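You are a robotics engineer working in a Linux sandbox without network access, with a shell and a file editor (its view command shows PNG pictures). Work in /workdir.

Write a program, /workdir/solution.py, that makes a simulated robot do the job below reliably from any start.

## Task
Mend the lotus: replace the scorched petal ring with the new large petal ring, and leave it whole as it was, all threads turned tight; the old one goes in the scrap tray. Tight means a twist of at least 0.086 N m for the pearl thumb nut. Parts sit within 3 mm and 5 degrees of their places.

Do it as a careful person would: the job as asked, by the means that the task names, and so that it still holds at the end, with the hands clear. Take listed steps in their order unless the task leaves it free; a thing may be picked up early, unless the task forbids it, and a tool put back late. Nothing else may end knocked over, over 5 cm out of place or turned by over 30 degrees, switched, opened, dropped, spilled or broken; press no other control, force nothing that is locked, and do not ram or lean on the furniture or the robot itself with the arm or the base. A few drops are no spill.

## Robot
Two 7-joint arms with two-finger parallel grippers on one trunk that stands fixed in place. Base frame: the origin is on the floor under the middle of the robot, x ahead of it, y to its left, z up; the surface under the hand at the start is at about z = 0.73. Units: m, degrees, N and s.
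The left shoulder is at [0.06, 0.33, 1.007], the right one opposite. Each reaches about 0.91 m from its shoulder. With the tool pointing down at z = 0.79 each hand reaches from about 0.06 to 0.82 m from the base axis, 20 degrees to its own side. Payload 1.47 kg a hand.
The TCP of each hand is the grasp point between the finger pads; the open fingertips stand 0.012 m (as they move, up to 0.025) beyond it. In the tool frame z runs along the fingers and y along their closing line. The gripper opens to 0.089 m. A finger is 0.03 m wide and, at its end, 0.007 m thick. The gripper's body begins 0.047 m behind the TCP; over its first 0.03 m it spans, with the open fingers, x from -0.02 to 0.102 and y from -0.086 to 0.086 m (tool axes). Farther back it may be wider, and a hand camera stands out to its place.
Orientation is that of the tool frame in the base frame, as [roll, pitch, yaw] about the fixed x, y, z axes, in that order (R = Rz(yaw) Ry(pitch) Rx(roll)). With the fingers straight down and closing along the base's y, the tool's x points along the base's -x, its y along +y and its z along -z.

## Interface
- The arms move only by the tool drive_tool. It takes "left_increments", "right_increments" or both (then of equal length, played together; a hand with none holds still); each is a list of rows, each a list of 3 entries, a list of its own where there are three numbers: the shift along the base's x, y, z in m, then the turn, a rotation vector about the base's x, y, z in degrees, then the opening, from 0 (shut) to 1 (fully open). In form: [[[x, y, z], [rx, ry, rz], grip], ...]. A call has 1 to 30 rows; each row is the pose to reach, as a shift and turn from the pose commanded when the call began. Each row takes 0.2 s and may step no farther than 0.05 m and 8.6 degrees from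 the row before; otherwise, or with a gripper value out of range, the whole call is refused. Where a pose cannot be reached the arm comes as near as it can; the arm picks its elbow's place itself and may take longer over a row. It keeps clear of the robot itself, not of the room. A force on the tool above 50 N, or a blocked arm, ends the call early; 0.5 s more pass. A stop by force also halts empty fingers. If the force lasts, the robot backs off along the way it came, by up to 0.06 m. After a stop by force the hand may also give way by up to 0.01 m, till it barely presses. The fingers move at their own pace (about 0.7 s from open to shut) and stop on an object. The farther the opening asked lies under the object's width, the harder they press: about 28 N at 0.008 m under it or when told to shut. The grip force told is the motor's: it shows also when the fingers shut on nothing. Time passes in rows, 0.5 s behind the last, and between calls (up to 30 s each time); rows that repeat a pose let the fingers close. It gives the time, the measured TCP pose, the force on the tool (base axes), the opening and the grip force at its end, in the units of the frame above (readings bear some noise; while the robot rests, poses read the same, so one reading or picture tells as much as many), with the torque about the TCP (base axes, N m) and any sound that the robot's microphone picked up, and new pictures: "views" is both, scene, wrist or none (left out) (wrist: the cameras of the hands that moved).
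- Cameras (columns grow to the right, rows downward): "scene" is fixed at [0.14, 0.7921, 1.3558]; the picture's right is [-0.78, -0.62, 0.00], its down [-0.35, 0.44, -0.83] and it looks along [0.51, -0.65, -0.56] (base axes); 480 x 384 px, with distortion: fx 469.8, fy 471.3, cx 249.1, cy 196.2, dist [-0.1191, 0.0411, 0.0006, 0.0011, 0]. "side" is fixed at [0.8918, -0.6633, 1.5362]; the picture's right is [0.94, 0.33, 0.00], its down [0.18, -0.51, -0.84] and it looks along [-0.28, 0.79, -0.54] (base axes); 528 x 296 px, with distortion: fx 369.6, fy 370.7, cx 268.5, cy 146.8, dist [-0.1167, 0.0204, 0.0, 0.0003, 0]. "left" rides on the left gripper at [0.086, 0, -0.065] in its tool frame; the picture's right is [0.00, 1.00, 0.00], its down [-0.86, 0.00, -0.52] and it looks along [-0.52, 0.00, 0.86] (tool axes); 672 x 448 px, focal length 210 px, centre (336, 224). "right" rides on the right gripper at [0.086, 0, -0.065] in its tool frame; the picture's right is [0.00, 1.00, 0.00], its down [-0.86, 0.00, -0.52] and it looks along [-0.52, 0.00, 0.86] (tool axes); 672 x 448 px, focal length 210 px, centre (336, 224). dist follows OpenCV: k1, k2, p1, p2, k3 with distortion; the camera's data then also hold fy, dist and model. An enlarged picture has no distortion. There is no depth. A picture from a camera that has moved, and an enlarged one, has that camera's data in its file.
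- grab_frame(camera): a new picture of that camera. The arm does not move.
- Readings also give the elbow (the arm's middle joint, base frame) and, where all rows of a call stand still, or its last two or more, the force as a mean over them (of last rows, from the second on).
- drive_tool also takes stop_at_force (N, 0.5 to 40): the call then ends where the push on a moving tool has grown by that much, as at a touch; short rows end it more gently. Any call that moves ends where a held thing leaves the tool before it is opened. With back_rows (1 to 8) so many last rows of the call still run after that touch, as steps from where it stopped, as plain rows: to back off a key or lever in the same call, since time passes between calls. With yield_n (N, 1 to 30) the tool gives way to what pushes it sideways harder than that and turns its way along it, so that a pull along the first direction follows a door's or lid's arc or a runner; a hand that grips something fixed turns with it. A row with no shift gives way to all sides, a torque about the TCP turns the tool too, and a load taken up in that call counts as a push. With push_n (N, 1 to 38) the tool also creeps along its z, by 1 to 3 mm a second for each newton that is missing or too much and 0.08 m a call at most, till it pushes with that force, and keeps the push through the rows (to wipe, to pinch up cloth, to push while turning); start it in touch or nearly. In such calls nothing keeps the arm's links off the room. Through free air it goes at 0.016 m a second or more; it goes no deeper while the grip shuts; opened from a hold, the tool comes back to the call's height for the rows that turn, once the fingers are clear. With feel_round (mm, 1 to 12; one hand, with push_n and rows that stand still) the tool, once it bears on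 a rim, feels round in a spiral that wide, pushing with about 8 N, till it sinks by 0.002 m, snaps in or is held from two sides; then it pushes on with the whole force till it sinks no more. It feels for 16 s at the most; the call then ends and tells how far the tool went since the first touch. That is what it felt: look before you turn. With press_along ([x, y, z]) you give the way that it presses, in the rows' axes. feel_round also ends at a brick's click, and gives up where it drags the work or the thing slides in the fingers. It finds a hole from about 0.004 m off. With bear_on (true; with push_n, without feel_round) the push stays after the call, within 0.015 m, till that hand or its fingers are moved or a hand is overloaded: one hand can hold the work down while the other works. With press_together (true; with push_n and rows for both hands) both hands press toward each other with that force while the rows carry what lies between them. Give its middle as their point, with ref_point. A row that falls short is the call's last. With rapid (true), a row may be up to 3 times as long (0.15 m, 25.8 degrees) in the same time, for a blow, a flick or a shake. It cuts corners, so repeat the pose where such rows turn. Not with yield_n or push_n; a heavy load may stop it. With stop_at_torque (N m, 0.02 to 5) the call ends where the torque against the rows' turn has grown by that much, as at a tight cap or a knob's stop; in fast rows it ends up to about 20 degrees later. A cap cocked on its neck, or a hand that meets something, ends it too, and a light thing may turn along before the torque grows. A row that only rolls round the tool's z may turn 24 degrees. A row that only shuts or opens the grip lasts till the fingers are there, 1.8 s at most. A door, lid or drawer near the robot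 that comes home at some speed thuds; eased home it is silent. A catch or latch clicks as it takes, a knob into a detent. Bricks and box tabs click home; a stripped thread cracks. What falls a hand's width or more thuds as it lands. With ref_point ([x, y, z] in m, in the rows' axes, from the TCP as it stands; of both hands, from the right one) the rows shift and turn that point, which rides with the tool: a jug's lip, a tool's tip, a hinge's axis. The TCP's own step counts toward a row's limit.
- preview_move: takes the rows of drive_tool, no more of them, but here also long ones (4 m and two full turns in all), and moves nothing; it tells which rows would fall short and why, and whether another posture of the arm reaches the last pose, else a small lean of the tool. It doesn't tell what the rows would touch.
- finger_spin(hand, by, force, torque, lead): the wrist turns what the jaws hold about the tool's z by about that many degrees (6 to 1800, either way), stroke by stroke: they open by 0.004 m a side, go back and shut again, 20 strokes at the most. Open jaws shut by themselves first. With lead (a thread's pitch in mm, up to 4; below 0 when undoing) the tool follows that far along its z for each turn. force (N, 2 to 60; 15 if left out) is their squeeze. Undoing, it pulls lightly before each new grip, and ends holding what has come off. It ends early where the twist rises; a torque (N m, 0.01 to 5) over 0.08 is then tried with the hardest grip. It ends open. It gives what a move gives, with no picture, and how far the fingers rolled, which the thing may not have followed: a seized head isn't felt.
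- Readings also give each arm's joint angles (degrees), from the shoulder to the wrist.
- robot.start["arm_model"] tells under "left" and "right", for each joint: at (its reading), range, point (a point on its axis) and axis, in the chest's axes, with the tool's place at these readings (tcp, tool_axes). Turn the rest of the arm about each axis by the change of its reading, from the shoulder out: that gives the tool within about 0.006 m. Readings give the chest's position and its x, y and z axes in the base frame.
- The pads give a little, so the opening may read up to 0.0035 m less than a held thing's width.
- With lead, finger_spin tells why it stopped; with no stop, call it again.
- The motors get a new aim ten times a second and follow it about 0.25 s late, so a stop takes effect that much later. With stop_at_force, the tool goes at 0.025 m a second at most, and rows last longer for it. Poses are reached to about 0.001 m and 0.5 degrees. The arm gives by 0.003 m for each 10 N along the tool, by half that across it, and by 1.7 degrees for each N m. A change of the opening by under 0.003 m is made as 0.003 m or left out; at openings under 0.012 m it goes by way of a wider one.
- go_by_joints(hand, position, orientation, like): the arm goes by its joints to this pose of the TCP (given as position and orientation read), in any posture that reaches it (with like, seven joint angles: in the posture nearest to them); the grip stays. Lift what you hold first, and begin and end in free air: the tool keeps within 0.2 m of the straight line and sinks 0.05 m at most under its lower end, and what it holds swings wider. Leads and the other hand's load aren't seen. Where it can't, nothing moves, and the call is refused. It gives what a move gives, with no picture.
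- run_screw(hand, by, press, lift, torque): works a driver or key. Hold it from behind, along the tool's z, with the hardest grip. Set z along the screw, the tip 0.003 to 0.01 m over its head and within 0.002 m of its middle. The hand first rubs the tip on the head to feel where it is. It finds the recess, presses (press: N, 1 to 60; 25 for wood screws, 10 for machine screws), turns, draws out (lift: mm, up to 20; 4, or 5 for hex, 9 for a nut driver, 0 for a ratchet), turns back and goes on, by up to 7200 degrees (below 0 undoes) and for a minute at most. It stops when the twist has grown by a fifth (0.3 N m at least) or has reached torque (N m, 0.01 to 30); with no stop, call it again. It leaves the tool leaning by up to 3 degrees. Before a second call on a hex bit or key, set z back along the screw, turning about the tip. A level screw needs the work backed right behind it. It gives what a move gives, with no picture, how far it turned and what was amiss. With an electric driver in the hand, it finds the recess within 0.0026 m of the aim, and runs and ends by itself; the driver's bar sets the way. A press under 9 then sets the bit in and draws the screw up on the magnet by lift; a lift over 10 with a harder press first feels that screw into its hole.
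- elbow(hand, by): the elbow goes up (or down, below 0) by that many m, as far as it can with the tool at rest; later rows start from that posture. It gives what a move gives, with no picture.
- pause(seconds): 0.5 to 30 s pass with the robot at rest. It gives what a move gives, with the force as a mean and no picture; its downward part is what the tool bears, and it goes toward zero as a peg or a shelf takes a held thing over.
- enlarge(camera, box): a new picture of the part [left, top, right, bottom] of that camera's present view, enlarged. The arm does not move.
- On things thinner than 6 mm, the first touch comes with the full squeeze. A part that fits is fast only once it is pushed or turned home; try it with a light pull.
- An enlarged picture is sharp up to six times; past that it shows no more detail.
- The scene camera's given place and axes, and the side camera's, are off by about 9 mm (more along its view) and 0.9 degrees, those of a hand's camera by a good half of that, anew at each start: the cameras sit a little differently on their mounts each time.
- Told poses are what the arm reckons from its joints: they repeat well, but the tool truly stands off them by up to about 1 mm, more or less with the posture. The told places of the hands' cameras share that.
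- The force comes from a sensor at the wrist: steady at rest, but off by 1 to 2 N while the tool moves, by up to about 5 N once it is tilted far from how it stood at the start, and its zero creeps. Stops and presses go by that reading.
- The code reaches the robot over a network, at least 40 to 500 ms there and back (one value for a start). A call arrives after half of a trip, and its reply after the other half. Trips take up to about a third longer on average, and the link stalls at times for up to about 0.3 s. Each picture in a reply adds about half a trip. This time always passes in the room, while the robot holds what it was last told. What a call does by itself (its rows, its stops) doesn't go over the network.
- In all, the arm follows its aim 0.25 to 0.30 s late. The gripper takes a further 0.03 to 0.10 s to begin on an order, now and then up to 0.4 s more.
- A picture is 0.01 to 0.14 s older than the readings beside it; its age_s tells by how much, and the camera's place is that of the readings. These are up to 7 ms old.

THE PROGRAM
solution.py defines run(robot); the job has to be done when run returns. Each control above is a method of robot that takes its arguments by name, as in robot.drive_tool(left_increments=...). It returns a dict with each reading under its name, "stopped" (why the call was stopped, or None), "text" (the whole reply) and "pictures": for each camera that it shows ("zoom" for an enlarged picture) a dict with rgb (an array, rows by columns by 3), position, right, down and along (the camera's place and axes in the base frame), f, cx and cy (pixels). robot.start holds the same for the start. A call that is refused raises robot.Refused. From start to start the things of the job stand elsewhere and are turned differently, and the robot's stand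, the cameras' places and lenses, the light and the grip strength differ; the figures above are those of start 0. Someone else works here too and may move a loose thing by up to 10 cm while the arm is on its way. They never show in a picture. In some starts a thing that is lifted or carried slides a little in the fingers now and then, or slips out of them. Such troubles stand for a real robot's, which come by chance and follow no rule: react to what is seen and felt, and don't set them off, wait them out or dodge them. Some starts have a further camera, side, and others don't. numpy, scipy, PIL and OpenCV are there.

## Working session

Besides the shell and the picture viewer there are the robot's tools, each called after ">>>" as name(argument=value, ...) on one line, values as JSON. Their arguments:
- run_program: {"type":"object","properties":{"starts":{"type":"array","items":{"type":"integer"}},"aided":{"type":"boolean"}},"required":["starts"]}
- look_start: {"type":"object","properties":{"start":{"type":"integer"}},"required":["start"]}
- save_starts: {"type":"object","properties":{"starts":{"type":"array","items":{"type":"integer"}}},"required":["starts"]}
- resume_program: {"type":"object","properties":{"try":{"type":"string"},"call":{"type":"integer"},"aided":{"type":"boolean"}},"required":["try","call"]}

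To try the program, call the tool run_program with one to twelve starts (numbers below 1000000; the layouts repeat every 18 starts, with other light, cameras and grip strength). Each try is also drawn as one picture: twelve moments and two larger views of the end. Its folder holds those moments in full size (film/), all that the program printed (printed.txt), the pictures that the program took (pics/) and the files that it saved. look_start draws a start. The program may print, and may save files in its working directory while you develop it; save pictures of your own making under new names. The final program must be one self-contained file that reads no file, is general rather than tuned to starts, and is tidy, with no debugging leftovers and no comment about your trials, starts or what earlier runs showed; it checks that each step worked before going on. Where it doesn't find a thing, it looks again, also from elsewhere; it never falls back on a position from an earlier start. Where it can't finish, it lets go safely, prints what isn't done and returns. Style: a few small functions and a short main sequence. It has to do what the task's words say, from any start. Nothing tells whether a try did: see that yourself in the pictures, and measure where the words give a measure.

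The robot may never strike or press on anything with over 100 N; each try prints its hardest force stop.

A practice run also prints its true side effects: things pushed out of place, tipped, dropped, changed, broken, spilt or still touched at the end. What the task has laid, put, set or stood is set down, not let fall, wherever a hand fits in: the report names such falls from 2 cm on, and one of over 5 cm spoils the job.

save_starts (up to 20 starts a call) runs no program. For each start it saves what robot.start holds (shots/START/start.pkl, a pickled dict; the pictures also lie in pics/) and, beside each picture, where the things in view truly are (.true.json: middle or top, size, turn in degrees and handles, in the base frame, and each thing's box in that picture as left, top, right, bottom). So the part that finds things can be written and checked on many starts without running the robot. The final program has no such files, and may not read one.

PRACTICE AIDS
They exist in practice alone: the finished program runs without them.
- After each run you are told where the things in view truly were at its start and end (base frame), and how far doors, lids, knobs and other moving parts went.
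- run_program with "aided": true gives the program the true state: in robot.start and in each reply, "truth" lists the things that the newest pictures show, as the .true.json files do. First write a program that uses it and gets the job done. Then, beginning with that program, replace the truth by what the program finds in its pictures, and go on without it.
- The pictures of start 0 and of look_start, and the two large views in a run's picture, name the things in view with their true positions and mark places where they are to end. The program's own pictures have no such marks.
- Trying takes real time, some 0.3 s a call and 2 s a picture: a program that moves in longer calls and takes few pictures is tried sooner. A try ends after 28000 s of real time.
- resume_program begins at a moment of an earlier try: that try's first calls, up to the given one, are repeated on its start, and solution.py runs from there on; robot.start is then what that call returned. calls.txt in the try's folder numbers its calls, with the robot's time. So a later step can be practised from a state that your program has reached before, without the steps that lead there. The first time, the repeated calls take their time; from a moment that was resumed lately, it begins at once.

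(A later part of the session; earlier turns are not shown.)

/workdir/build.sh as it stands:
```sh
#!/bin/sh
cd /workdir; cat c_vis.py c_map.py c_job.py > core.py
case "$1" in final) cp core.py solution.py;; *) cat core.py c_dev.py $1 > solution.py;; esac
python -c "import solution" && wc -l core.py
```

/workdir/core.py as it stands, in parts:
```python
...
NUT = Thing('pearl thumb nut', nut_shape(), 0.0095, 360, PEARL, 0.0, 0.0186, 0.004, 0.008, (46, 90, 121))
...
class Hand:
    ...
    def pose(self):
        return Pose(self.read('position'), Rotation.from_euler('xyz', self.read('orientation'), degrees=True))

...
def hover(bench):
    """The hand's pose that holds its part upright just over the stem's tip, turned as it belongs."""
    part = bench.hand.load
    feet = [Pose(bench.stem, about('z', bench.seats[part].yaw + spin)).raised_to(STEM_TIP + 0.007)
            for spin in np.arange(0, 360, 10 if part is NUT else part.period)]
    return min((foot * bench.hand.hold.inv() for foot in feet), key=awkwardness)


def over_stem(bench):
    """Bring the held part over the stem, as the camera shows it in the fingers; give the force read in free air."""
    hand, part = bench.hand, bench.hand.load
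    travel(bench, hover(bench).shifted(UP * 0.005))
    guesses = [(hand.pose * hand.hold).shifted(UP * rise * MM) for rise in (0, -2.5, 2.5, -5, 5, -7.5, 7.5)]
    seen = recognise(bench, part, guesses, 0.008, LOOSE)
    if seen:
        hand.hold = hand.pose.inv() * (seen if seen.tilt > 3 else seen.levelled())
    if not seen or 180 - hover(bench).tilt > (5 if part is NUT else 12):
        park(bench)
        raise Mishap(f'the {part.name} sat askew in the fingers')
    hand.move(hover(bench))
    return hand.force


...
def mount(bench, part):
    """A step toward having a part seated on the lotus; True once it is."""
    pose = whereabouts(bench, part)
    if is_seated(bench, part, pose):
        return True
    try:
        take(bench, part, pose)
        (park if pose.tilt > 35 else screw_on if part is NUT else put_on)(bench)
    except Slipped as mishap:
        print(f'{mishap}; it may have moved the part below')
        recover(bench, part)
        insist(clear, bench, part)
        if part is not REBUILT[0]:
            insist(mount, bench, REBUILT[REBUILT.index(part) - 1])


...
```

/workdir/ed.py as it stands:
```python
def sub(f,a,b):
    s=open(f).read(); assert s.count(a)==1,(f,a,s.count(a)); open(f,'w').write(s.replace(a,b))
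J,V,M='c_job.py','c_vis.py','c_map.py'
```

```bash
cd /workdir; for s in 57 55; do echo == $s; grep profile runs/038_start$s/log.txt | cut -c1-330; done; for s in 57 52; do echo == $s; grep -B3 'PRINT.*slipped' runs/038_start$s/log.txt | cut -c1-150;  grep -A40 'PRINT.*slipped' runs/038_start$s/log.txt | grep 'see.*OK' | head -1 | cut -c1-170; done
```

```text
== 57
 180.5   profile 0:14 1:14 2:14 4:14 5:14 6:11 7:11 9:8 10:5 11:3 12:3 14:3 14:3 14:3 0.1s
 237.3   profile 0:14 1:14 3:14 4:14 5:13 7:11 8:10 9:4 11:3 12:3 14:3 14:3 14:3 0.1s
 266.0   profile 0:14 1:14 2:14 4:14 5:14 6:13 7:11 8:10 10:6 11:3 12:3 13:3 14:3 16:3 17:3 18:3 18:3 18:3 0.1s
 298.3   profile 0:14 1:14 3:14 4:14 5:14 7:11 8:10 9:3 11:3 12:3 13:3 15:3 16:3 17:3 19:3 20:3 20:3 20:3 0.1s
 330.5   profile 0:14 1:14 2:14 4:14 5:14 6:13 8:11 9:10 10:7 11:5 13:3 14:3 15:3 16:3 18:3 19:3 20:3 22:3 23:3 24:3 25:3 25:3 25:3 25:3 0.1s
 366.6   profile 0:14 0:14 0:14 0:14 1:14 2:14 4:14 5:14 6:14 7:11 8:11 9:8 11:8 0.1s
 405.1   profile 17:3 16:3 15:3 14:3 12:5 11:7 10:10 9:10 7:13 6:14 5:14 4:14 2:14 1:14 0:14 0:14 0:14 0:14 0.1s
 447.9   profile 25:3 25:3 25:3 25:3 24:3 23:3 22:3 20:3 19:3 18:3 16:3 15:3 14:3 13:3 11:5 10:7 9:10 8:11 6:13 5:14 4:14 3:14 1:14 0:14 0.1s
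 506.8   profile 27:3 26:3 25:3 23:3 22:3 21:3 19:3 18:3 17:3 15:3 14:3 13:3 12:3 10:3 9:4 8:10 6:11 5:14 4:14 3:14 1:14 0:14 0:14 0:14 0:14 0.1s
 553.3   profile 18:3 18:3 18:3 17:3 16:3 14:3 13:3 12:3 11:3 10:6 8:10 7:11 6:13 5:14 4:14 2:14 1:14 0:14 0.1s
 596.5   profile 14:3 12:3 11:3 10:4 8:10 7:11 5:13 4:14 3:14 1:14 0:14 0:14 0:14 0.1s
 635.3   profile 14:3 14:3 14:3 14:3 12:3 11:3 10:3 9:5 7:11 6:11 5:14 4:14 2:14 1:14 0:14 0.1s
== 55
 138.3   profile 0:16 1:16 3:16 4:14 5:14 6:11 8:11 9:8 10:5 12:3 13:3 14:3 15:3 17:3 18:3 18:3 18:3 18:3 18:3 0.1s
 175.6   profile 0:15 1:15 3:14 4:14 5:14 6:11 8:10 9:5 10:3 11:3 13:3 14:3 15:3 17:3 18:3 19:3 20:3 22:3 23:3 23:3 23:3 23:3 0.1s
 206.3   profile 0:14 1:14 3:14 4:14 5:14 6:11 8:10 9:3 10:3 11:3 13:3 14:3 15:3 17:3 18:3 19:3 20:3 22:3 23:3 24:3 26:3 26:3 26:3 0.1s
 239.6   profile 0:15 1:15 3:14 4:14 6:14 7:11 8:10 10:4 11:3 12:3 14:3 15:3 17:3 18:3 19:3 21:3 21:3 21:3 0.1s
 269.1   profile 0:14 1:14 3:14 4:14 5:14 7:13 8:10 10:7 11:3 12:3 14:3 15:3 16:3 18:3 19:3 19:3 19:3 19:3 19:3 19:3 19:3 19:3 19:3 19:3 19:3 19:3 19:3 0.1s
 308.9   profile 0:14 1:14 2:14 4:14 5:14 6:14 7:13 9:10 10:8 11:7 12:7 12:7 12:7 12:7 12:7 12:7 12:7 12:7 0.1s
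 347.7   profile 11:3 11:3 11:3 9:5 8:11 7:13 5:14 4:14 3:14 1:14 0:14 0.1s
 385.4   profile 19:3 19:3 19:3 19:3 19:3 19:3 19:3 18:3 16:3 15:3 14:3 12:3 11:4 10:7 8:10 7:13 5:14 4:14 3:14 1:14 0:14 0.1s
 423.1   profile 21:3 21:3 21:3 19:3 18:3 17:3 15:3 14:3 12:3 11:3 10:4 8:10 7:11 6:14 4:14 3:14 1:14 0:14 0.1s
 467.3   profile 25:3 25:3 25:3 25:3 24:3 23:3 21:3 20:3 19:3 17:3 16:3 15:3 13:3 12:3 11:3 9:3 8:6 7:11 5:14 4:14 3:14 1:14 0:14 0.1s
 508.4   profile 23:3 23:3 23:3 23:3 22:3 20:3 19:3 18:3 17:3 15:3 14:3 13:3 11:3 10:3 9:4 8:10 6:11 5:14 4:14 3:14 1:14 0:14 0.1s
 547.2   profile 18:3 18:3 18:3 17:3 15:3 14:3 13:3 12:3 10:3 9:4 8:10 6:11 5:14 4:14 3:14 1:14 0:14 0.1s
== 57
 214.1     . d 8 [0.6465 0.1303 0.8566] [-180.0 -0.2 -161.9] [0.2 0.3 0.2] 0.0317 0.0  
 215.9     . d 2 [0.6465 0.1303 0.8566] [-180.0 -0.2 -161.9] [0.4 0.1 0.2] 0.02 16.3  
 217.4     . d 6 [0.6465 0.1302 0.879] [-179.9 -0.1 -161.9] [0.3 0.3 -0.4] 0.0143 0.0  STOP stopped in row 5 (left hand): the held thing left the tool
 217.4 PRINT the seed pod slipped out of the fingers; trying again
 228.2   see 020 seed pod OK 0.74 (646.8 130.1 821.2 y21.3 t0.6) ERR -1.1 0.2 -0.8 yaw 0.3 truetilt 0 n=5 0.8s
== 52
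 255.6   best (437.5 67.8 766.3 y15.0 t180.0) twist 50 z [ 0.  0. -1.] awk 1 0.1s
 255.6   profile 0:14 1:14 3:14 4:14 5:14 7:11 8:10 9:4 10:3 12:3 13:3 14:3 16:3 17:3 18:3 20:3 21:3 21:3 21:3 0.1s
 258.9     . d 18 [0.5226 0.0732 0.8006] [-179.9 0.3 -164.2] [-0.2 0.1 0.0] 0.0316 0.0 [9, 26, 21, 114, -14, 42, -126] STOP stopped in row 12 (left ha
 258.9 PRINT the small petal ring slipped out of the fingers; trying again
 283.9   see 030 small petal ring OK 0.62 (573.9 100.7 729.0 y4.6 t0.4) ERR -1.0 0.7 -1.0 yaw -0.4 truetilt 0 n=18 0.8s
```

```bash
cd /workdir && awk '$1>385 && $1<475' runs/038_start52/log.txt | cut -c1-190
```

```text
 387.3     . d 19 [0.664 -0.0395 0.7627] [-180.0 0.0 -134.8] [-0.3 0.0 0.7] 0.0543 15.4 [39, 67, -18, 49, 18, 67, -110] TOUCH
 388.5     . d 2 [0.6639 -0.0395 0.7626] [-180.0 0.0 -134.8] [-0.5 0.1 -0.1] 0.0659 0.1  
 389.5     . d 1 [0.6635 -0.0392 0.783] [-180.0 0.0 -134.8] [-0.4 -0.1 0.4] 0.0659 0.1  
 389.5 > scrap scorched petal ring
 389.5   best (632.4 -40.5 920.0 y-0.0 t170.0) twist 33 z [ 0.17  0.   -0.98] awk 0 0.1s
 389.5 > survey
 393.1     . d 14 [0.632 -0.0409 0.9197] [-180.0 10.1 -179.9] [-0.5 0.0 0.2] 0.0659 0.0 [44, 39, -14, 73, 4, 61, -148] 
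 393.1   wide 041_wide
 393.1   see 042 scrap tray OK 0.00 (665.9 -40.5 730.0 y-0.0 t0.0) ERR -1.1 0.5 0.0 yaw 0.0 truetilt 0 n=37 0.6s
 393.1   best (630.8 -39.1 920.0 y-0.0 t170.0) twist 33 z [ 0.17  0.   -0.98] awk 0 0.1s
 393.1 > survey
 396.2     . d 5 [0.6299 -0.0391 0.92] [179.8 10.0 179.7] [-0.4 -0.1 0.1] 0.0659 0.1  
 396.2   wide 043_wide
 396.2   see 044 scorched petal ring OK 0.43 (664.6 -39.0 730.7 y22.8 t0.2) ERR 0.6 1.1 -3.3 yaw -0.2 truetilt 0 n=24 1.6s
 396.2 > mount new petal ring
 396.2   best (741.9 87.4 920.0 y-0.0 t170.0) twist 20 z [ 0.17  0.   -0.98] awk 2 0.1s
 396.2 > survey
 402.1     . d 13 [0.7416 0.0875 0.9203] [179.8 10.2 179.8] [-0.4 -0.1 0.0] 0.0659 0.0 [28, 50, -15, 54, 8, 67, -163] 
 402.1   wide 045_wide
 402.1   see 046 new petal ring OK 0.62 (775.4 88.5 728.1 y10.1 t0.3) ERR -0.6 0.5 -1.9 yaw 0.1 truetilt 0 n=24 1.4s
 402.1   best (741.9 88.5 920.0 y-0.0 t170.0) twist 20 z [ 0.17  0.   -0.98] awk 2 0.1s
 402.1 > survey
 406.0     . d 5 [0.7416 0.089 0.9199] [180.0 10.0 179.9] [0.0 0.1 0.0] 0.0659 0.1  
 406.0   wide 047_wide
 406.0 > pick_up new petal ring
 406.0   best (771.9 86.2 759.8 y32.6 t165.0) twist 52 z [ 0.22  0.14 -0.97] awk 28 0.1s
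 407.6     . d 2 [0.7415 0.089 0.9199] [180.0 10.1 179.9] [-0.4 -0.1 0.3] 0.0691 0.1  
 410.9     . d 13 [0.7653 0.0885 0.7891] [179.9 14.9 -147.5] [-0.6 0.3 -0.1] 0.0691 0.1 [31, 67, -20, 48, 7, 58, -127] 
 410.9   see 048 new petal ring OK 0.61 (775.6 88.0 729.6 y10.2 t0.3) ERR -0.3 -0.0 -0.4 yaw 0.2 truetilt 0 n=12 1.2s
 410.9 PRINT the new petal ring lies out of reach; trying again
 410.9 > recover new petal ring
 415.5     . d 9 [0.6904 0.1207 1.0794] [179.9 14.9 -147.5] [-0.4 0.2 0.2] 0.0691 0.1 [35, 37, -24, 53, 3, 83, -130] 
 417.3 > mount new petal ring
 417.3   best (741.9 88.5 920.0 y-0.0 t170.0) twist 20 z [ 0.17  0.   -0.98] awk 2 0.1s
 417.3 > survey
 420.8     . d 13 [0.7425 0.0882 0.9198] [179.9 9.8 -179.8] [-0.3 0.2 0.4] 0.0691 0.0 [21, 50, -1, 53, -3, 68, -158] 
 420.8   wide 049_wide
 420.8   see 050 new petal ring OK 0.62 (775.1 88.5 728.4 y10.1 t0.3) ERR -0.8 0.5 -1.6 yaw 0.1 truetilt 0 n=24 1.3s
 420.8   best (741.6 88.5 920.0 y-0.0 t170.0) twist 20 z [ 0.17  0.   -0.98] awk 2 0.1s
 420.8 > survey
 425.4     . d 5 [0.7417 0.0882 0.9197] [180.0 9.6 -179.8] [-0.4 -0.2 0.2] 0.0691 0.1  
 425.4   wide 051_wide
 425.4 > pick_up new petal ring
 425.4   best (772.2 93.2 759.4 y122.6 t160.0) twist 141 z [ 0.18 -0.29 -0.94] awk 11 0.1s
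 430.4     . d 18 [0.7083 0.1009 0.9202] [179.9 -0.2 -58.4] [-0.4 0.0 0.1] 0.0691 0.1 [26, 52, -15, 49, 12, 80, -44] 
 432.8     . d 8 [0.7722 0.0929 0.7897] [180.0 -20.2 -57.1] [0.0 0.1 0.2] 0.0691 0.0  
 432.8   see 052 new petal ring OK 0.74 (777.4 88.0 730.1 y10.2 t0.4) ERR 1.4 0.1 0.1 yaw 0.2 truetilt 0 n=12 1.1s
 434.9     . d 1 [0.7744 0.093 0.7897] [180.0 -20.2 -57.2] [-0.5 0.2 0.3] 0.0691 0.1  
 436.9     . d 7 [0.7748 0.0929 0.7594] [-180.0 -20.2 -57.1] [-0.5 0.0 0.2] 0.0691 0.0  
 438.6     . d 2 [0.7742 0.0924 0.76] [-179.8 -19.8 -57.7] [-0.8 0.5 2.5] 0.0543 16.1  
 439.6     . d 1 [0.7747 0.0932 0.7863] [179.8 -19.9 -57.5] [-0.4 0.8 0.0] 0.0543 16.6  
 439.6 > put_on
 439.6 > over_stem
 439.6   profile 13:16 12:16 11:16 10:10 9:10 8:13 7:13 5:14 4:14 3:14 2:14 1:14 1:14 1:14 1:14 1:14 1:14 1:14 1:14 1:14 1:14 1:14 1:14 0.1s
 443.9     . d 18 [0.6593 0.0858 0.9033] [-179.9 -1.4 -61.1] [-0.7 0.2 0.2] 0.0543 15.8 [32, 38, -15, 75, 11, 67, -45] 
 446.9     . d 12 [0.6492 0.0852 0.8899] [-179.5 -19.5 -113.1] [-0.5 -0.3 0.1] 0.0543 16.2 [16, 39, 0, 76, 21, 68, -105] 
 446.9   see 053 new petal ring OK 0.67 (648.2 80.7 860.6 y-45.1 t0.4) ERR 1.1 -0.4 0.6 yaw -0.1 truetilt 1 n=7 1.1s
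 446.9 > park
 446.9 > set_down
 446.9   best (496.6 226.7 759.3 y75.0 t160.0) twist 88 z [-0.09 -0.33 -0.94] awk 5 0.2s
 446.9   profile 1:14 1:14 1:14 1:14 1:14 1:14 3:14 4:14 5:14 6:14 7:13 8:11 9:10 11:8 12:6 13:4 14:3 15:3 16:3 18:3 19:3 20:3 21:3 0.1s
 452.9     . d 18 [0.5387 0.1869 0.7944] [-179.9 -14.6 -107.8] [-0.4 -0.1 0.2] 0.0543 16.1 [16, 22, -4, 120, 24, 43, -114] 
 454.8     . d 6 [0.4971 0.2264 0.7835] [-179.8 -20.0 -105.1] [-0.5 0.0 0.2] 0.0543 16.1  
 458.3     . d 19 [0.4963 0.2263 0.7601] [-179.9 -20.0 -105.1] [-0.5 0.2 0.8] 0.0543 15.8 [9, 20, -2, 129, 34, 38, -127] TOUCH
 459.5     . d 2 [0.4963 0.2262 0.7601] [-179.9 -20.0 -105.1] [-0.2 0.0 0.4] 0.0664 0.1  
 460.5     . d 1 [0.4968 0.2266 0.78] [-179.8 -20.0 -105.1] [-0.4 -0.1 0.4] 0.0664 0.0  
 460.5 PRINT the new petal ring sat askew in the fingers; trying again
 460.5 > recover new petal ring
 462.9     . d 9 [0.4963 0.2266 1.0798] [-179.9 -19.9 -105.1] [-0.1 0.0 -0.3] 0.0664 0.1 [8, -4, -5, 104, 19, 84, -104] 
 464.8 > mount new petal ring
 464.8   best (495.7 221.6 920.0 y15.0 t180.0) twist 29 z [ 0.  0. -1.] awk 1 0.1s
 464.8 > survey
 466.9     . d 7 [0.496 0.222 0.9196] [-179.9 -0.3 -165.0] [-0.1 -0.1 0.2] 0.0664 0.0  
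 466.9   wide 054_wide
 466.9   see 055 new petal ring OK 0.67 (494.4 221.8 728.1 y7.7 t0.4) ERR -0.5 -0.2 -1.9 yaw -0.3 truetilt 0 n=24 1.7s
 466.9   best (494.4 221.8 920.0 y15.0 t180.0) twist 29 z [ 0.  0. -1.] awk 1 0.1s
 466.9 > survey
 470.6     . d 1 [0.4953 0.2214 0.9201] [-179.9 -0.3 -165.0] [-0.2 0.1 0.6] 0.0664 0.0  
 470.6   wide 056_wide
 470.6 > pick_up new petal ring
 470.6   best (494.5 221.8 760.4 y120.2 t180.0) twist 134 z [-0.  0. -1.] awk 10 0.1s
 472.2     . d 2 [0.4952 0.2214 0.9201] [-180.0 0.2 -165.0] [-0.3 0.0 0.2] 0.0691 0.0  
```

```bash
cd /workdir && python - <<'EOF'
from ed import *
sub(J, '''def over_stem(bench):''', '''def is_askew(bench):
    """Whether the hand would have to lean too far to hold its part upright."""
    return 180 - hover(bench).tilt > (5 if bench.hand.load is NUT else 12)


def over_stem(bench):''')
sub(J, '''    if not seen or 180 - hover(bench).tilt > (5 if part is NUT else 12):
''', '''    if not seen or is_askew(bench):
''')
sub(J, '''        (park if pose.tilt > 35 else screw_on if part is NUT else put_on)(bench)
''', '''        (park if is_askew(bench) else screw_on if part is NUT else put_on)(bench)
''')
EOF
./build.sh; awk 'length > 120 {print FILENAME": "FNR}' core.py
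```

```text
1342 core.py
```

>>> run_program(starts=[60,61,62,63,64,65,66,67,68,69,70,71])

```text
start 60: the program ran to its end; ended at 788 s after 447 calls; force stops 0; side effects: none; picture: runs/039_start60/film.png
truly, at the start (base frame, m): large petal ring middle [0.579, 0.264, 0.741], turned -156.0 degrees; silver petal ring middle [0.598, 0.08, 0.804], turned -67.0 degrees; small petal ring middle [0.598, 0.08, 0.813], turned -90.0 degrees; gilt stamen crown middle [0.598, 0.08, 0.822], turned -67.0 degrees; jade seed pod middle [0.598, 0.08, 0.831], turned -90.0 degrees; pearl thumb nut middle [0.598, 0.08, 0.851], turned -90.0 degrees; scorched petal ring middle [0.598, 0.08, 0.795], turned -90.0 degrees; scrap dish top [0.696, 0.025, 0.734], turned -104.0 degrees; long roller middle [0.575, -0.241, 0.761], turned -180.0 degrees; short roller middle [0.647, -0.23, 0.761], turned -180.0 degrees; roller rest middle [0.61, -0.24, 0.746], turned -90.0 degrees; index card middle [0.21, 0.62, 0.926], turned 0.0 degrees; bronze bearing middle [0.733, -0.17, 0.739], turned -90.0 degrees; white nylon saddle middle [0.733, -0.24, 0.749], turned -90.0 degrees; scrap tray middle [0.696, 0.025, 0.742], turned -104.0 degrees
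truly, at the end (base frame, m): large petal ring middle [0.598, 0.08, 0.795], turned 180.0 degrees; silver petal ring middle [0.598, 0.08, 0.804], turned -68.0 degrees; small petal ring middle [0.598, 0.08, 0.813], turned -45.0 degrees; gilt stamen crown middle [0.598, 0.08, 0.822], turned -53.0 degrees; jade seed pod middle [0.598, 0.08, 0.831], turned -91.0 degrees; pearl thumb nut middle [0.598, 0.08, 0.851], turned 150.0 degrees; scorched petal ring middle [0.693, 0.025, 0.743], turned -83.0 degrees; scrap dish top [0.696, 0.025, 0.734], turned -104.0 degrees; long roller middle [0.575, -0.241, 0.761], turned -180.0 degrees; scrap tray middle [0.696, 0.025, 0.742], turned -104.0 degrees; roller rest middle [0.61, -0.24, 0.746], turned -90.0 degrees; short roller middle [0.647, -0.23, 0.761], turned -180.0 degrees
496.1 the stamen crown is no longer where it was; trying again
781.4 The lotus is mended, and the scorched ring lies in the scrap tray.

start 61: the program ran to its end; ended at 796 s after 425 calls; force stops 0; side effects: none; picture: runs/039_start61/film.png
truly, at the start (base frame, m): large petal ring middle [0.524, 0.281, 0.741], turned 83.0 degrees; silver petal ring middle [0.548, 0.13, 0.804], turned -67.0 degrees; small petal ring middle [0.548, 0.13, 0.813], turned -90.0 degrees; gilt stamen crown middle [0.548, 0.13, 0.822], turned -67.0 degrees; jade seed pod middle [0.548, 0.13, 0.831], turned -90.0 degrees; pearl thumb nut middle [0.548, 0.13, 0.851], turned -90.0 degrees; scorched petal ring middle [0.548, 0.13, 0.795], turned -90.0 degrees; scrap dish top [0.495, -0.004, 0.734], turned -54.0 degrees; long roller middle [0.525, -0.191, 0.761], turned -180.0 degrees; scrap tray middle [0.495, -0.004, 0.742], turned -54.0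 degrees; short roller middle [0.597, -0.18, 0.761], turned -180.0 degrees; roller rest middle [0.56, -0.19, 0.746], turned -90.0 degrees
truly, at the end (base frame, m): large petal ring middle [0.548, 0.13, 0.795], turned 89.0 degrees; silver petal ring middle [0.548, 0.13, 0.804], turned -68.0 degrees; small petal ring middle [0.548, 0.13, 0.813], turned 179.0 degrees; gilt stamen crown middle [0.547, 0.13, 0.822], turned -84.0 degrees; jade seed pod middle [0.548, 0.13, 0.831], turned -93.0 degrees; pearl thumb nut middle [0.548, 0.13, 0.851], turned 146.0 degrees; scorched petal ring middle [0.495, -0.003, 0.743], turned -127.0 degrees; scrap dish top [0.495, -0.004, 0.734], turned -54.0 degrees; long roller middle [0.525, -0.191, 0.761], turned -180.0 degrees; scrap tray middle [0.495, -0.004, 0.742], turned -54.0 degrees; roller rest middle [0.56, -0.19, 0.746], turned -90.0 degrees; short roller middle [0.597, -0.18, 0.761], turned -180.0 degrees; lotus leaflet middle [0.868, 0.191, 0.863], turned -91.0 degrees
463.8 the small petal ring is no longer where it was; trying again
788.5 The lotus is mended, and the scorched ring lies in the scrap tray.

start 62: the program ran to its end; ended at 911 s after 420 calls; force stops 0; side effects: none; picture: runs/039_start62/film.png
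truly, at the start (base frame, m): large petal ring middle [0.607, 0.254, 0.741], turned 22.0 degrees; silver petal ring middle [0.548, 0.08, 0.804], turned -67.0 degrees; small petal ring middle [0.548, 0.08, 0.813], turned -90.0 degrees; gilt stamen crown middle [0.548, 0.08, 0.822], turned -67.0 degrees; jade seed pod middle [0.548, 0.08, 0.831], turned -90.0 degrees; pearl thumb nut middle [0.548, 0.08, 0.851], turned -90.0 degrees; scorched petal ring middle [0.548, 0.08, 0.795], turned -90.0 degrees; scrap dish top [0.466, -0.036, 0.734], turned -95.0 degrees; scrap tray middle [0.466, -0.036, 0.742], turned -95.0 degrees; long roller middle [0.525, -0.241, 0.761], turned -180.0 degrees; short roller middle [0.597, -0.23, 0.761], turned -180.0 degrees; roller rest middle [0.56, -0.24, 0.746], turned -90.0 degrees
truly, at the end (base frame, m): large petal ring middle [0.548, 0.08, 0.795], turned 0.0 degrees; silver petal ring middle [0.548, 0.08, 0.804], turned -68.0 degrees; small petal ring middle [0.548, 0.08, 0.813], turned -91.0 degrees; gilt stamen crown middle [0.548, 0.08, 0.822], turned -69.0 degrees; jade seed pod middle [0.548, 0.08, 0.831], turned -92.0 degrees; pearl thumb nut middle [0.548, 0.08, 0.851], turned -177.0 degrees; scorched petal ring middle [0.465, -0.035, 0.743], turned -67.0 degrees; scrap dish top [0.466, -0.036, 0.734], turned -95.0 degrees; long roller middle [0.525, -0.241, 0.761], turned -180.0 degrees; lotus leaflet middle [0.84, 0.167, 0.863], turned -88.0 degrees; short roller middle [0.597, -0.23, 0.761], turned -180.0 degrees; roller rest middle [0.56, -0.24, 0.746], turned -90.0 degrees; scrap tray middle [0.466, -0.036, 0.742], turned -95.0 degrees
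902.4 The lotus is mended, and the scorched ring lies in the scrap tray.

start 63: the program ran to its end; ended at 694 s after 410 calls; force stops 0; side effects: none; picture: runs/039_start63/film.png
truly, at the start (base frame, m): large petal ring middle [0.436, 0.133, 0.739], turned -58.0 degrees; silver petal ring middle [0.548, 0.13, 0.804], turned -67.0 degrees; small petal ring middle [0.548, 0.13, 0.813], turned -90.0 degrees; gilt stamen crown middle [0.548, 0.13, 0.822], turned -67.0 degrees; jade seed pod middle [0.548, 0.13, 0.831], turned -90.0 degrees; pearl thumb nut middle [0.548, 0.13, 0.851], turned -90.0 degrees; scorched petal ring middle [0.548, 0.13, 0.795], turned -90.0 degrees; scrap dish top [0.679, 0.116, 0.734], turned 113.0 degrees; long roller middle [0.525, -0.191, 0.761], turned -180.0 degrees; short roller middle [0.597, -0.18, 0.761], turned -180.0 degrees; roller rest middle [0.56, -0.19, 0.746], turned -90.0 degrees; bronze bearing middle [0.683, -0.12, 0.739], turned -90.0 degrees
truly, at the end (base frame, m): large petal ring middle [0.548, 0.13, 0.795], turned -45.0 degrees; silver petal ring middle [0.548, 0.13, 0.804], turned -68.0 degrees; small petal ring middle [0.548, 0.13, 0.813], turned -90.0 degrees; gilt stamen crown middle [0.548, 0.13, 0.822], turned -98.0 degrees; jade seed pod middle [0.548, 0.129, 0.831], turned -90.0 degrees; pearl thumb nut middle [0.548, 0.13, 0.851], turned 141.0 degrees; scorched petal ring middle [0.678, 0.117, 0.743], turned -38.0 degrees; scrap dish top [0.679, 0.116, 0.734], turned 113.0 degrees; scrap tray middle [0.679, 0.116, 0.742], turned 113.0 degrees; long roller middle [0.525, -0.191, 0.761], turned -180.0 degrees; roller rest middle [0.56, -0.19, 0.746], turned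 -90.0 degrees; short roller middle [0.597, -0.18, 0.761], turned -180.0 degrees; lotus leaflet middle [0.875, 0.149, 0.863], turned -88.0 degrees
687.4 The lotus is mended, and the scorched ring lies in the scrap tray.

start 64: the program ran to its end; ended at 816 s after 446 calls; force stops 0; side effects: none; picture: runs/039_start64/film.png
truly, at the start (base frame, m): large petal ring middle [0.708, 0.135, 0.739], turned 0.0 degrees; silver petal ring middle [0.598, 0.08, 0.804], turned -67.0 degrees; small petal ring middle [0.598, 0.08, 0.813], turned -90.0 degrees; gilt stamen crown middle [0.598, 0.08, 0.822], turned -67.0 degrees; jade seed pod middle [0.598, 0.08, 0.831], turned -90.0 degrees; pearl thumb nut middle [0.598, 0.08, 0.851], turned -90.0 degrees; scorched petal ring middle [0.598, 0.08, 0.795], turned -90.0 degrees; scrap dish top [0.493, 0.01, 0.734], turned -87.0 degrees; scrap tray middle [0.493, 0.01, 0.742], turned -87.0 degrees; long roller middle [0.575, -0.241, 0.761], turned -180.0 degrees
truly, at the end (base frame, m): large petal ring middle [0.598, 0.08, 0.795], turned -90.0 degrees; silver petal ring middle [0.598, 0.08, 0.804], turned -68.0 degrees; small petal ring middle [0.598, 0.08, 0.813], turned -46.0 degrees; gilt stamen crown middle [0.598, 0.08, 0.822], turned -68.0 degrees; jade seed pod middle [0.598, 0.08, 0.831], turned -55.0 degrees; pearl thumb nut middle [0.598, 0.08, 0.851], turned 84.0 degrees; scorched petal ring middle [0.492, 0.01, 0.743], turned -68.0 degrees; scrap dish top [0.493, 0.01, 0.734], turned -87.0 degrees; scrap tray middle [0.493, 0.01, 0.742], turned -87.0 degrees; long roller middle [0.575, -0.241, 0.761], turned -180.0 degrees; roller rest middle [0.61, -0.24, 0.746], turned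 -90.0 degrees; short roller middle [0.647, -0.23, 0.761], turned -180.0 degrees; lotus leaflet middle [0.886, 0.141, 0.863], turned -96.0 degrees
808.6 The lotus is mended, and the scorched ring lies in the scrap tray.

start 65: the program ran to its end; ended at 950 s after 466 calls; force stops 0; side effects: none; picture: runs/039_start65/film.png
truly, at the start (base frame, m): large petal ring middle [0.777, 0.113, 0.739], turned 151.0 degrees; silver petal ring middle [0.648, 0.13, 0.804], turned -67.0 degrees; small petal ring middle [0.648, 0.13, 0.813], turned -90.0 degrees; gilt stamen crown middle [0.648, 0.13, 0.822], turned -67.0 degrees; jade seed pod middle [0.648, 0.13, 0.831], turned -90.0 degrees; pearl thumb nut middle [0.648, 0.13, 0.851], turned -90.0 degrees; scorched petal ring middle [0.648, 0.13, 0.795], turned -90.0 degrees; scrap dish top [0.542, 0.032, 0.734], turned -106.0 degrees; scrap tray middle [0.542, 0.032, 0.742], turned -106.0 degrees; long roller middle [0.625, -0.191, 0.761], turned -180.0 degrees; roller rest middle [0.66, -0.19, 0.746], turned -90.0 degrees; short roller middle [0.697, -0.18, 0.761], turned -180.0 degrees
truly, at the end (base frame, m): large petal ring middle [0.648, 0.13, 0.795], turned -135.0 degrees; silver petal ring middle [0.648, 0.13, 0.804], turned -23.0 degrees; small petal ring middle [0.648, 0.13, 0.813], turned -135.0 degrees; gilt stamen crown middle [0.648, 0.13, 0.822], turned -68.0 degrees; jade seed pod middle [0.648, 0.13, 0.831], turned -90.0 degrees; pearl thumb nut middle [0.648, 0.13, 0.851], turned 100.0 degrees; scorched petal ring middle [0.541, 0.031, 0.743], turned -82.0 degrees; scrap dish top [0.542, 0.032, 0.734], turned -106.0 degrees; scrap tray middle [0.542, 0.032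, 0.742], turned -106.0 degrees; long roller middle [0.625, -0.191, 0.761], turned -180.0 degrees
600.9 the small petal ring is no longer where it was; trying again
941.7 The lotus is mended, and the scorched ring lies in the scrap tray.

start 66: the program ran to its end; ended at 903 s after 420 calls; force stops 0; side effects: none; picture: runs/039_start66/film.png
truly, at the start (base frame, m): large petal ring middle [0.642, 0.389, 0.741], turned 131.0 degrees; silver petal ring middle [0.598, 0.18, 0.804], turned -67.0 degrees; small petal ring middle [0.598, 0.18, 0.813], turned -90.0 degrees; gilt stamen crown middle [0.598, 0.18, 0.822], turned -67.0 degrees; jade seed pod middle [0.598, 0.18, 0.831], turned -90.0 degrees; pearl thumb nut middle [0.598, 0.18, 0.851], turned -90.0 degrees; scorched petal ring middle [0.598, 0.18, 0.795], turned -90.0 degrees; scrap dish top [0.708, 0.061, 0.734], turned -110.0 degrees; long roller middle [0.575, -0.141, 0.761], turned -180.0 degrees; index card middle [0.21, 0.72, 0.926], turned 0.0 degrees; short roller middle [0.647, -0.13, 0.761], turned -180.0 degrees; roller rest middle [0.61, -0.14, 0.746], turned -90.0 degrees
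truly, at the end (base frame, m): large petal ring middle [0.598, 0.18, 0.795], turned 90.0 degrees; silver petal ring middle [0.598, 0.18, 0.804], turned -68.0 degrees; small petal ring middle [0.598, 0.18, 0.813], turned -90.0 degrees; gilt stamen crown middle [0.598, 0.18, 0.822], turned -23.0 degrees; jade seed pod middle [0.598, 0.18, 0.831], turned -91.0 degrees; pearl thumb nut middle [0.598, 0.18, 0.851], turned 102.0 degrees; scorched petal ring middle [0.706, 0.06, 0.743], turned -82.0 degrees; scrap dish top [0.708, 0.061, 0.734], turned -110.0 degrees; scrap tray middle [0.708, 0.061, 0.742], turned -110.0 degrees; long roller middle [0.575, -0.141, 0.761], turned -180.0 degrees
670.7 the pearl thumb nut is no longer where it was; trying again
895.7 The lotus is mended, and the scorched ring lies in the scrap tray.

start 67: the program ran to its end; ended at 821 s after 484 calls; force stops 0; side effects: none; picture: runs/039_start67/film.png
truly, at the start (base frame, m): large petal ring middle [0.68, 0.264, 0.741], turned 141.0 degrees; silver petal ring middle [0.598, 0.08, 0.804], turned -67.0 degrees; small petal ring middle [0.598, 0.08, 0.813], turned -90.0 degrees; gilt stamen crown middle [0.598, 0.08, 0.822], turned -67.0 degrees; jade seed pod middle [0.598, 0.08, 0.831], turned -90.0 degrees; pearl thumb nut middle [0.598, 0.08, 0.851], turned -90.0 degrees; scorched petal ring middle [0.598, 0.08, 0.795], turned -90.0 degrees; scrap dish top [0.656, -0.049, 0.734], turned -72.0 degrees; long roller middle [0.575, -0.241, 0.761], turned -180.0 degrees
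truly, at the end (base frame, m): large petal ring middle [0.598, 0.08, 0.795], turned 135.0 degrees; silver petal ring middle [0.598, 0.08, 0.804], turned -67.0 degrees; small petal ring middle [0.598, 0.08, 0.813], turned -90.0 degrees; gilt stamen crown middle [0.598, 0.08, 0.822], turned -68.0 degrees; jade seed pod middle [0.598, 0.08, 0.831], turned -90.0 degrees; pearl thumb nut middle [0.598, 0.08, 0.851], turned 140.0 degrees; scorched petal ring middle [0.655, -0.049, 0.743], turned -53.0 degrees; scrap dish top [0.656, -0.049, 0.734], turned -72.0 degrees; long roller middle [0.575, -0.241, 0.761], turned -180.0 degrees; roller rest middle [0.61, -0.24, 0.746], turned -90.0 degrees; lotus leaflet middle [0.877, 0.177, 0.863], turned -102.0 degrees; short roller middle [0.647, -0.23, 0.761], turned -180.0 degrees; scrap tray middle [0.656, -0.049, 0.742], turned -72.0 degrees
496.7 the stamen crown slipped out of the fingers; it may have moved the part below
813.7 The lotus is mended, and the scorched ring lies in the scrap tray.

start 68: the program ran to its end; ended at 773 s after 440 calls; force stops 0; side effects: none; picture: runs/039_start68/film.png
truly, at the start (base frame, m): large petal ring middle [0.635, 0.291, 0.741], turned -41.0 degrees; silver petal ring middle [0.648, 0.13, 0.804], turned -67.0 degrees; small petal ring middle [0.648, 0.13, 0.813], turned -90.0 degrees; gilt stamen crown middle [0.648, 0.13, 0.822], turned -67.0 degrees; jade seed pod middle [0.648, 0.13, 0.831], turned -90.0 degrees; pearl thumb nut middle [0.648, 0.13, 0.851], turned -90.0 degrees; scorched petal ring middle [0.648, 0.13, 0.795], turned -90.0 degrees; scrap dish top [0.783, 0.216, 0.736], turned -5.0 degrees; long roller middle [0.625, -0.191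, 0.761], turned -180.0 degrees; index card middle [0.26, 0.67, 0.926], turned 0.0 degrees
truly, at the end (base frame, m): large petal ring middle [0.648, 0.129, 0.795], turned -45.0 degrees; silver petal ring middle [0.648, 0.13, 0.804], turned -68.0 degrees; small petal ring middle [0.648, 0.13, 0.813], turned -90.0 degrees; gilt stamen crown middle [0.648, 0.13, 0.822], turned -68.0 degrees; jade seed pod middle [0.648, 0.13, 0.831], turned -90.0 degrees; pearl thumb nut middle [0.648, 0.13, 0.851], turned 140.0 degrees; scorched petal ring middle [0.784, 0.217, 0.745], turned -68.0 degrees; scrap dish top [0.783, 0.216, 0.736], turned -5.0 degrees; scrap tray middle [0.783, 0.216, 0.744], turned -5.0 degrees; long roller middle [0.625, -0.191, 0.761], turned -180.0 degrees
764.6 The lotus is mended, and the scorched ring lies in the scrap tray.

start 69: the program ran to its end; ended at 802 s after 463 calls; force stops 0; side effects: none; picture: runs/039_start69/film.png
truly, at the start (base frame, m): large petal ring middle [0.741, 0.09, 0.739], turned 103.0 degrees; silver petal ring middle [0.598, 0.08, 0.804], turned -67.0 degrees; small petal ring middle [0.598, 0.08, 0.813], turned -90.0 degrees; gilt stamen crown middle [0.598, 0.08, 0.822], turned -67.0 degrees; jade seed pod middle [0.598, 0.08, 0.831], turned -90.0 degrees; pearl thumb nut middle [0.598, 0.08, 0.851], turned -90.0 degrees; scorched petal ring middle [0.598, 0.08, 0.795], turned -90.0 degrees; scrap dish top [0.549, -0.031, 0.734], turned -86.0 degrees; scrap tray middle [0.549, -0.031, 0.742], turned -86.0 degrees; long roller middle [0.575, -0.241, 0.761], turned -180.0 degrees; short roller middle [0.647, -0.23, 0.761], turned -180.0 degrees; roller rest middle [0.61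, -0.24, 0.746], turned -90.0 degrees
truly, at the end (base frame, m): large petal ring middle [0.598, 0.08, 0.795], turned 90.0 degrees; silver petal ring middle [0.598, 0.08, 0.804], turned -113.0 degrees; small petal ring middle [0.598, 0.08, 0.813], turned -90.0 degrees; gilt stamen crown middle [0.598, 0.08, 0.822], turned -68.0 degrees; jade seed pod middle [0.598, 0.08, 0.831], turned -91.0 degrees; pearl thumb nut middle [0.598, 0.08, 0.851], turned 159.0 degrees; scorched petal ring middle [0.548, -0.032, 0.743], turned -68.0 degrees; scrap dish top [0.549, -0.031, 0.734], turned -86.0 degrees; long roller middle [0.575, -0.241, 0.761], turned -180.0 degrees; scrap tray middle [0.549, -0.031, 0.742], turned -86.0 degrees; roller rest middle [0.61, -0.24, 0.746], turned -90.0 degrees; short roller middle [0.647, -0.23, 0.761], turned -180.0 degrees
291.8 the silver petal ring slipped out of the fingers; trying again
443.7 the silver petal ring is no longer where it was; trying again
796.0 The lotus is mended, and the scorched ring lies in the scrap tray.

start 70: the program ran to its end; ended at 1139 s after 528 calls; force stops 0; side effects: none; picture: runs/039_start70/film.png
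truly, at the start (base frame, m): large petal ring middle [0.776, 0.088, 0.739], turned 145.0 degrees; silver petal ring middle [0.648, 0.08, 0.804], turned -67.0 degrees; small petal ring middle [0.648, 0.08, 0.813], turned -90.0 degrees; gilt stamen crown middle [0.648, 0.08, 0.822], turned -67.0 degrees; jade seed pod middle [0.648, 0.08, 0.831], turned -90.0 degrees; pearl thumb nut middle [0.648, 0.08, 0.851], turned -90.0 degrees; scorched petal ring middle [0.648, 0.08, 0.795], turned -90.0 degrees; scrap dish top [0.667, -0.041, 0.734], turned -90.0 degrees; long roller middle [0.625, -0.241, 0.761], turned -180.0 degrees; roller rest middle [0.66, -0.24, 0.746], turned -90.0 degrees; short roller middle [0.697, -0.23, 0.761], turned -180.0 degrees; scrap tray middle [0.667, -0.041, 0.742], turned -90.0 degrees
truly, at the end (base frame, m): large petal ring middle [0.648, 0.08, 0.795], turned 135.0 degrees; silver petal ring middle [0.648, 0.08, 0.804], turned -67.0 degrees; small petal ring middle [0.648, 0.08, 0.813], turned -90.0 degrees; gilt stamen crown middle [0.648, 0.08, 0.822], turned -68.0 degrees; jade seed pod middle [0.648, 0.08, 0.831], turned -90.0 degrees; pearl thumb nut middle [0.648, 0.08, 0.851], turned 71.0 degrees; scorched petal ring middle [0.669, -0.04, 0.743], turned -67.0 degrees; scrap dish top [0.667, -0.041, 0.734], turned -90.0 degrees; long roller middle [0.625, -0.241, 0.761], turned -180.0 degrees; scrap tray middle [0.667, -0.041, 0.742], turned -90.0 degrees
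206.0 the pearl thumb nut slipped out of the fingers; trying again
588.9 the new petal ring lies out of reach; trying again
631.9 the new petal ring slipped out of the fingers; it may have moved the part below
1130.3 The lotus is mended, and the scorched ring lies in the scrap tray.

start 71: the program ran to its end; ended at 732 s after 426 calls; force stops 0; side effects: none; picture: runs/039_start71/film.png
truly, at the start (base frame, m): large petal ring middle [0.569, 0.428, 0.741], turned -174.0 degrees; silver petal ring middle [0.548, 0.18, 0.804], turned -67.0 degrees; small petal ring middle [0.548, 0.18, 0.813], turned -90.0 degrees; gilt stamen crown middle [0.548, 0.18, 0.822], turned -67.0 degrees; jade seed pod middle [0.548, 0.18, 0.831], turned -90.0 degrees; pearl thumb nut middle [0.548, 0.18, 0.851], turned -90.0 degrees; scorched petal ring middle [0.548, 0.18, 0.795], turned -90.0 degrees; scrap dish top [0.694, 0.109, 0.734], turned 1.0 degrees; long roller middle [0.525, -0.141, 0.761], turned -180.0 degrees; short roller middle [0.597, -0.13, 0.761], turned -180.0 degrees; roller rest middle [0.56, -0.14, 0.746], turned -90.0 degrees
truly, at the end (base frame, m): large petal ring middle [0.548, 0.18, 0.795], turned 179.0 degrees; silver petal ring middle [0.548, 0.18, 0.804], turned -68.0 degrees; small petal ring middle [0.548, 0.18, 0.813], turned -90.0 degrees; gilt stamen crown middle [0.548, 0.18, 0.822], turned -68.0 degrees; jade seed pod middle [0.548, 0.18, 0.831], turned -162.0 degrees; pearl thumb nut middle [0.548, 0.18, 0.851], turned 157.0 degrees; scorched petal ring middle [0.695, 0.11, 0.743], turned -67.0 degrees; scrap dish top [0.694, 0.109, 0.734], turned 1.0 degrees; scrap tray middle [0.694, 0.109, 0.742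], turned 1.0 degrees; long roller middle [0.525, -0.141, 0.761], turned -180.0 degrees; lotus leaflet middle [0.871, 0.208, 0.863], turned -88.0 degrees; roller rest middle [0.56, -0.14, 0.746], turned -90.0 degrees; short roller middle [0.597, -0.13, 0.761], turned -180.0 degrees
193.9 the seed pod slipped out of the fingers; trying again
724.5 The lotus is mended, and the scorched ring lies in the scrap tray.
```

```bash
cd /workdir; for s in 67 69 70 71; do echo == $s; grep -B4 'PRINT.*slipped' runs/039_start$s/log.txt | cut -c1-200;  awk '/PRINT.*slipped/{f=1} f&&/see.*OK/{print; f=0}' runs/039_start$s/log.txt | cut -c1-120; done; echo; for s in 61 62; do grep -E 'inspect.*(pod|crown)|see.*pod OK' runs/039_start$s/log.txt | cut -c1-90; grep '  \. f' runs/039_start$s/log.txt | cut -c1-220; done; echo; grep -h '  \. f' runs/039_start*/log.txt | awk '{printf "%s ", $7}'; echo; grep -h 'STOP' runs/039_start*/log.txt | sed -E 's/.*STOP //; s/row [0-9]+/row N/' | cut -c1-110 | sort | uniq -c
```

```text
== 67
 492.0     . d 1 [0.4958 -0.0674 0.7968] [-179.9 -0.1 -179.6] [0.0 -0.2 0.0] 0.042 0.0  
 494.1     . d 7 [0.4958 -0.0677 0.7661] [-179.9 -0.1 -179.7] [0.1 -0.1 0.2] 0.042 0.0  
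 495.5     . d 2 [0.4958 -0.0677 0.7664] [-179.8 -0.1 -179.7] [0.1 0.0 0.2] 0.0279 19.2  
 496.7     . d 1 [0.4961 -0.0681 0.7944] [179.8 0.2 -179.6] [0.0 -0.2 -0.1] 0.0249 0.2  STOP stopped in row 1 (left hand): the held thing left the tool; the commanded pose is now the measured one
 496.7 PRINT the stamen crown slipped out of the fingers; it may have moved the part below
 521.5   see 057 stamen crown OK 0.56 (496.9 -69.9 728.9 y2.5 t0.3)  n=276 7.0s
== 69
 286.8 > set_down
 286.8   best (447.8 247.6 764.5 y60.0 t180.0) twist 72 z [ 0.  0. -1.] awk 4 0.1s
 286.8   profile 0:14 1:14 3:14 4:14 5:14 7:13 8:11 9:10 11:7 12:5 13:3 14:3 16:3 17:3 18:3 20:3 21:3 22:3 22:3 22:3 22:3 22:3 22:3 22:3 22:3 0.1s
 291.8     . d 18 [0.4563 0.2375 0.7984] [179.7 -0.1 -167.7] [0.1 0.0 0.7] 0.0416 0.1 [35, 6, -22, 142, 4, 33, -157] STOP stopped in row 18 (left hand): the held thing left the tool; the commanded pos
 291.8 PRINT the silver petal ring slipped out of the fingers; trying again
 324.0   see 033 silver petal ring OK 0.73 (451.5 250.9 728.2 y34.6 t0.2)  n=22 1.6s
== 70
 200.4   best (540.0 -2.0 759.7 y-75.0 t180.0) twist 320 z [ 0. -0. -1.] awk 28 0.1s
 200.4   profile 0:14 1:14 2:14 4:14 5:14 6:11 7:11 9:8 10:6 11:5 12:3 14:3 14:3 14:3 0.1s
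 202.7     . e 0 [0.648 0.0804 0.8816] [-179.9 0.1 122.2] [0.2 -0.2 0.2] 0.0184 23.0 [27, 38, -6, 78, 4, 64, 143] 
 206.0     . d 15 [0.5568 0.0106 0.8064] [180.0 0.0 112.3] [-0.1 -0.2 -0.2] 0.0096 0.2 [35, 34, -3, 98, 2, 49, 144] STOP stopped in row 12 (left hand): the held thing left the tool; the commanded pose
 206.0 PRINT the pearl thumb nut slipped out of the fingers; trying again
--
 623.3   best (495.1 192.9 759.5 y120.0 t160.0) twist 137 z [ 0.17 -0.3  -0.94] awk 10 0.2s
 623.3   profile 13:16 11:16 10:16 9:11 8:11 7:11 7:13 6:13 6:13 5:13 6:13 6:13 7:13 8:11 9:11 10:5 11:5 12:6 13:6 14:6 15:4 17:4 18:4 19:4 19:4 19:4 19:4 19:4 0.1s
 629.1     . d 18 [0.6163 0.149 0.8698] [179.9 -8.6 -56.7] [0.4 0.3 -0.4] 0.0544 17.6 [32, 24, -17, 104, 17, 47, -52] 
 631.9     . d 16 [0.5136 0.186 0.7968] [179.9 -1.5 -56.7] [0.5 0.3 0.0] 0.0508 0.0 [38, 17, -21, 128, 12, 36, -48] STOP stopped in row 10 (left hand): the held thing left the tool; the commanded pose
 631.9 PRINT the new petal ring slipped out of the fingers; it may have moved the part below
 233.5   see 020 pearl thumb nut OK 0.46 (578.2 24.7 734.2 y-169.3 t45.7)  n=137 2.3s
 671.1   see 064 new petal ring OK 0.63 (521.4 202.6 728.6 y8.1 t0.0)  n=24 2.1s
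== 71
 188.1   best (417.9 140.0 766.3 y-0.0 t180.0) twist 28 z [ 0. -0. -1.] awk 1 0.1s
 188.1   profile 0:14 1:14 2:14 4:14 5:14 6:11 7:10 9:4 10:3 11:3 12:3 14:3 14:3 14:3 0.1s
 192.2     . d 16 [0.4181 0.1393 0.7906] [179.9 0.2 179.9] [-0.2 0.0 0.1] 0.02 16.2 [11, 7, 17, 142, -4, 31, -149] 
 193.9     . d 19 [0.4182 0.1402 0.7786] [179.9 0.2 179.9] [-0.1 0.0 0.0] 0.0155 0.1 [11, 9, 16, 142, -6, 29, -148] STOP stopped in row 7 (left hand): the held thing left the tool; the commanded pose 
 193.9 PRINT the seed pod slipped out of the fingers; trying again
 215.5   see 018 seed pod OK 0.72 (419.3 142.3 728.5 y37.4 t0.2)  n=280 4.3s

  18.7   inspect 004 seed pod 0.70 (547.2 129.9 822.1 y17.9 t0.3) 
  18.7   inspect 004 stamen crown 0.53 (547.1 129.8 813.0 y7.4 t0.5) 
 184.0   see 012 seed pod OK 0.78 (547.9 129.9 821.9 y18.0 t0.2)  n=5 0.7s
 209.4   see 014 seed pod OK 0.80 (358.7 49.9 728.3 y0.8 t0.1)  n=280 4.3s
 574.8   see 061 seed pod OK 0.78 (358.7 49.9 728.1 y36.7 t0.2)  n=280 4.7s
 586.2   see 063 seed pod OK 0.78 (358.5 49.8 729.9 y36.8 t0.1)  n=12 1.1s
 599.4   see 064 seed pod OK 0.71 (546.9 130.3 859.3 y53.9 t0.4)  n=7 1.0s
 617.2   see 065 seed pod OK 0.77 (547.6 129.7 821.6 y18.0 t0.2)  n=5 0.9s
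 774.2   inspect 072 seed pod 0.68 (547.4 129.4 822.3 y15.3 t0.2) 
 774.2   inspect 072 stamen crown 0.53 (547.1 129.7 813.4 y5.6 t0.5) 
 761.5     . f 0 [0.5483 0.1301 0.8698] [179.6 -0.4 3.6] [0.5 0.0 0.0] 0.0288 0.1  STOP the twist at the wrist rose to the torque asked for fingers rolled: 395.0 strokes: 6
  22.4   inspect 003 seed pod 0.54 (546.9 80.7 822.3 y17.8 t0.3) 
  22.4   inspect 003 stamen crown 0.46 (546.7 80.6 813.6 y7.6 t0.4) 
 230.0   see 011 seed pod OK 0.69 (547.5 80.9 821.8 y18.1 t0.5)  n=5 1.0s
 259.4   see 013 seed pod OK 0.69 (349.1 56.8 728.8 y0.6 t0.1)  n=280 3.4s
 654.4   see 055 seed pod OK 0.68 (348.9 56.8 728.8 y0.6 t0.1)  n=280 4.5s
 668.0   see 057 seed pod OK 0.72 (349.7 56.3 730.2 y0.6 t0.4)  n=12 1.0s
 682.6   see 058 seed pod OK 0.65 (546.8 80.1 860.1 y17.7 t0.3)  n=7 0.9s
 704.7   see 059 seed pod OK 0.71 (547.5 81.6 821.8 y17.9 t0.5)  n=5 0.8s
 886.1   inspect 066 seed pod 0.57 (547.2 81.2 822.6 y15.6 t0.2) 
 886.1   inspect 066 stamen crown 0.46 (546.9 80.5 813.6 y6.3 t0.9) 
 840.0     . f 0 [0.5481 0.0804 0.8705] [-179.8 -0.6 -62.3] [-1.3 -0.4 -0.3] 0.0288 0.0   fingers rolled: 720.0 strokes: 5
 872.7     . f 0 [0.5479 0.0809 0.8706] [-179.7 0.7 -42.5] [-1.2 -0.3 -0.3] 0.0288 0.0  STOP the twist at the wrist rose to the torque asked for fingers rolled: 271.0 strokes: 4

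0.8699] 0.8698] 0.8705] 0.8706] 0.8695] 0.8695] 0.8692] 0.8715] 0.8702] 0.8705] 0.8693] 0.8704] 0.8691] 0.8707] 0.8692] 
      4 stopped in row N (left hand): the held thing left the tool; the commanded pose is now the measured one
      1 stopped in row N (left hand): the held thing left the tool; the commanded pose is now the measured one heard: 
      3 stopped in row N (left hand): the torque grew by the amount asked; the commanded pose is now the measured one
      1 the twist at the wrist rose to the torque asked for fingers rolled: 271.0 strokes: 4
      1 the twist at the wrist rose to the torque asked for fingers rolled: 335.0 strokes: 4
      1 the twist at the wrist rose to the torque asked for fingers rolled: 337.0 strokes: 4
      2 the twist at the wrist rose to the torque asked for fingers rolled: 338.0 strokes: 4
      1 the twist at the wrist rose to the torque asked for fingers rolled: 352.0 strokes: 4
      1 the twist at the wrist rose to the torque asked for fingers rolled: 362.0 strokes: 4
      2 the twist at the wrist rose to the torque asked for fingers rolled: 363.0 strokes: 4
      1 the twist at the wrist rose to the torque asked for fingers rolled: 395.0 strokes: 6
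      1 the twist at the wrist rose to the torque asked for fingers rolled: 620.0 strokes: 5
      1 the twist at the wrist rose to the torque asked for fingers rolled: 86.0 strokes: 3
```

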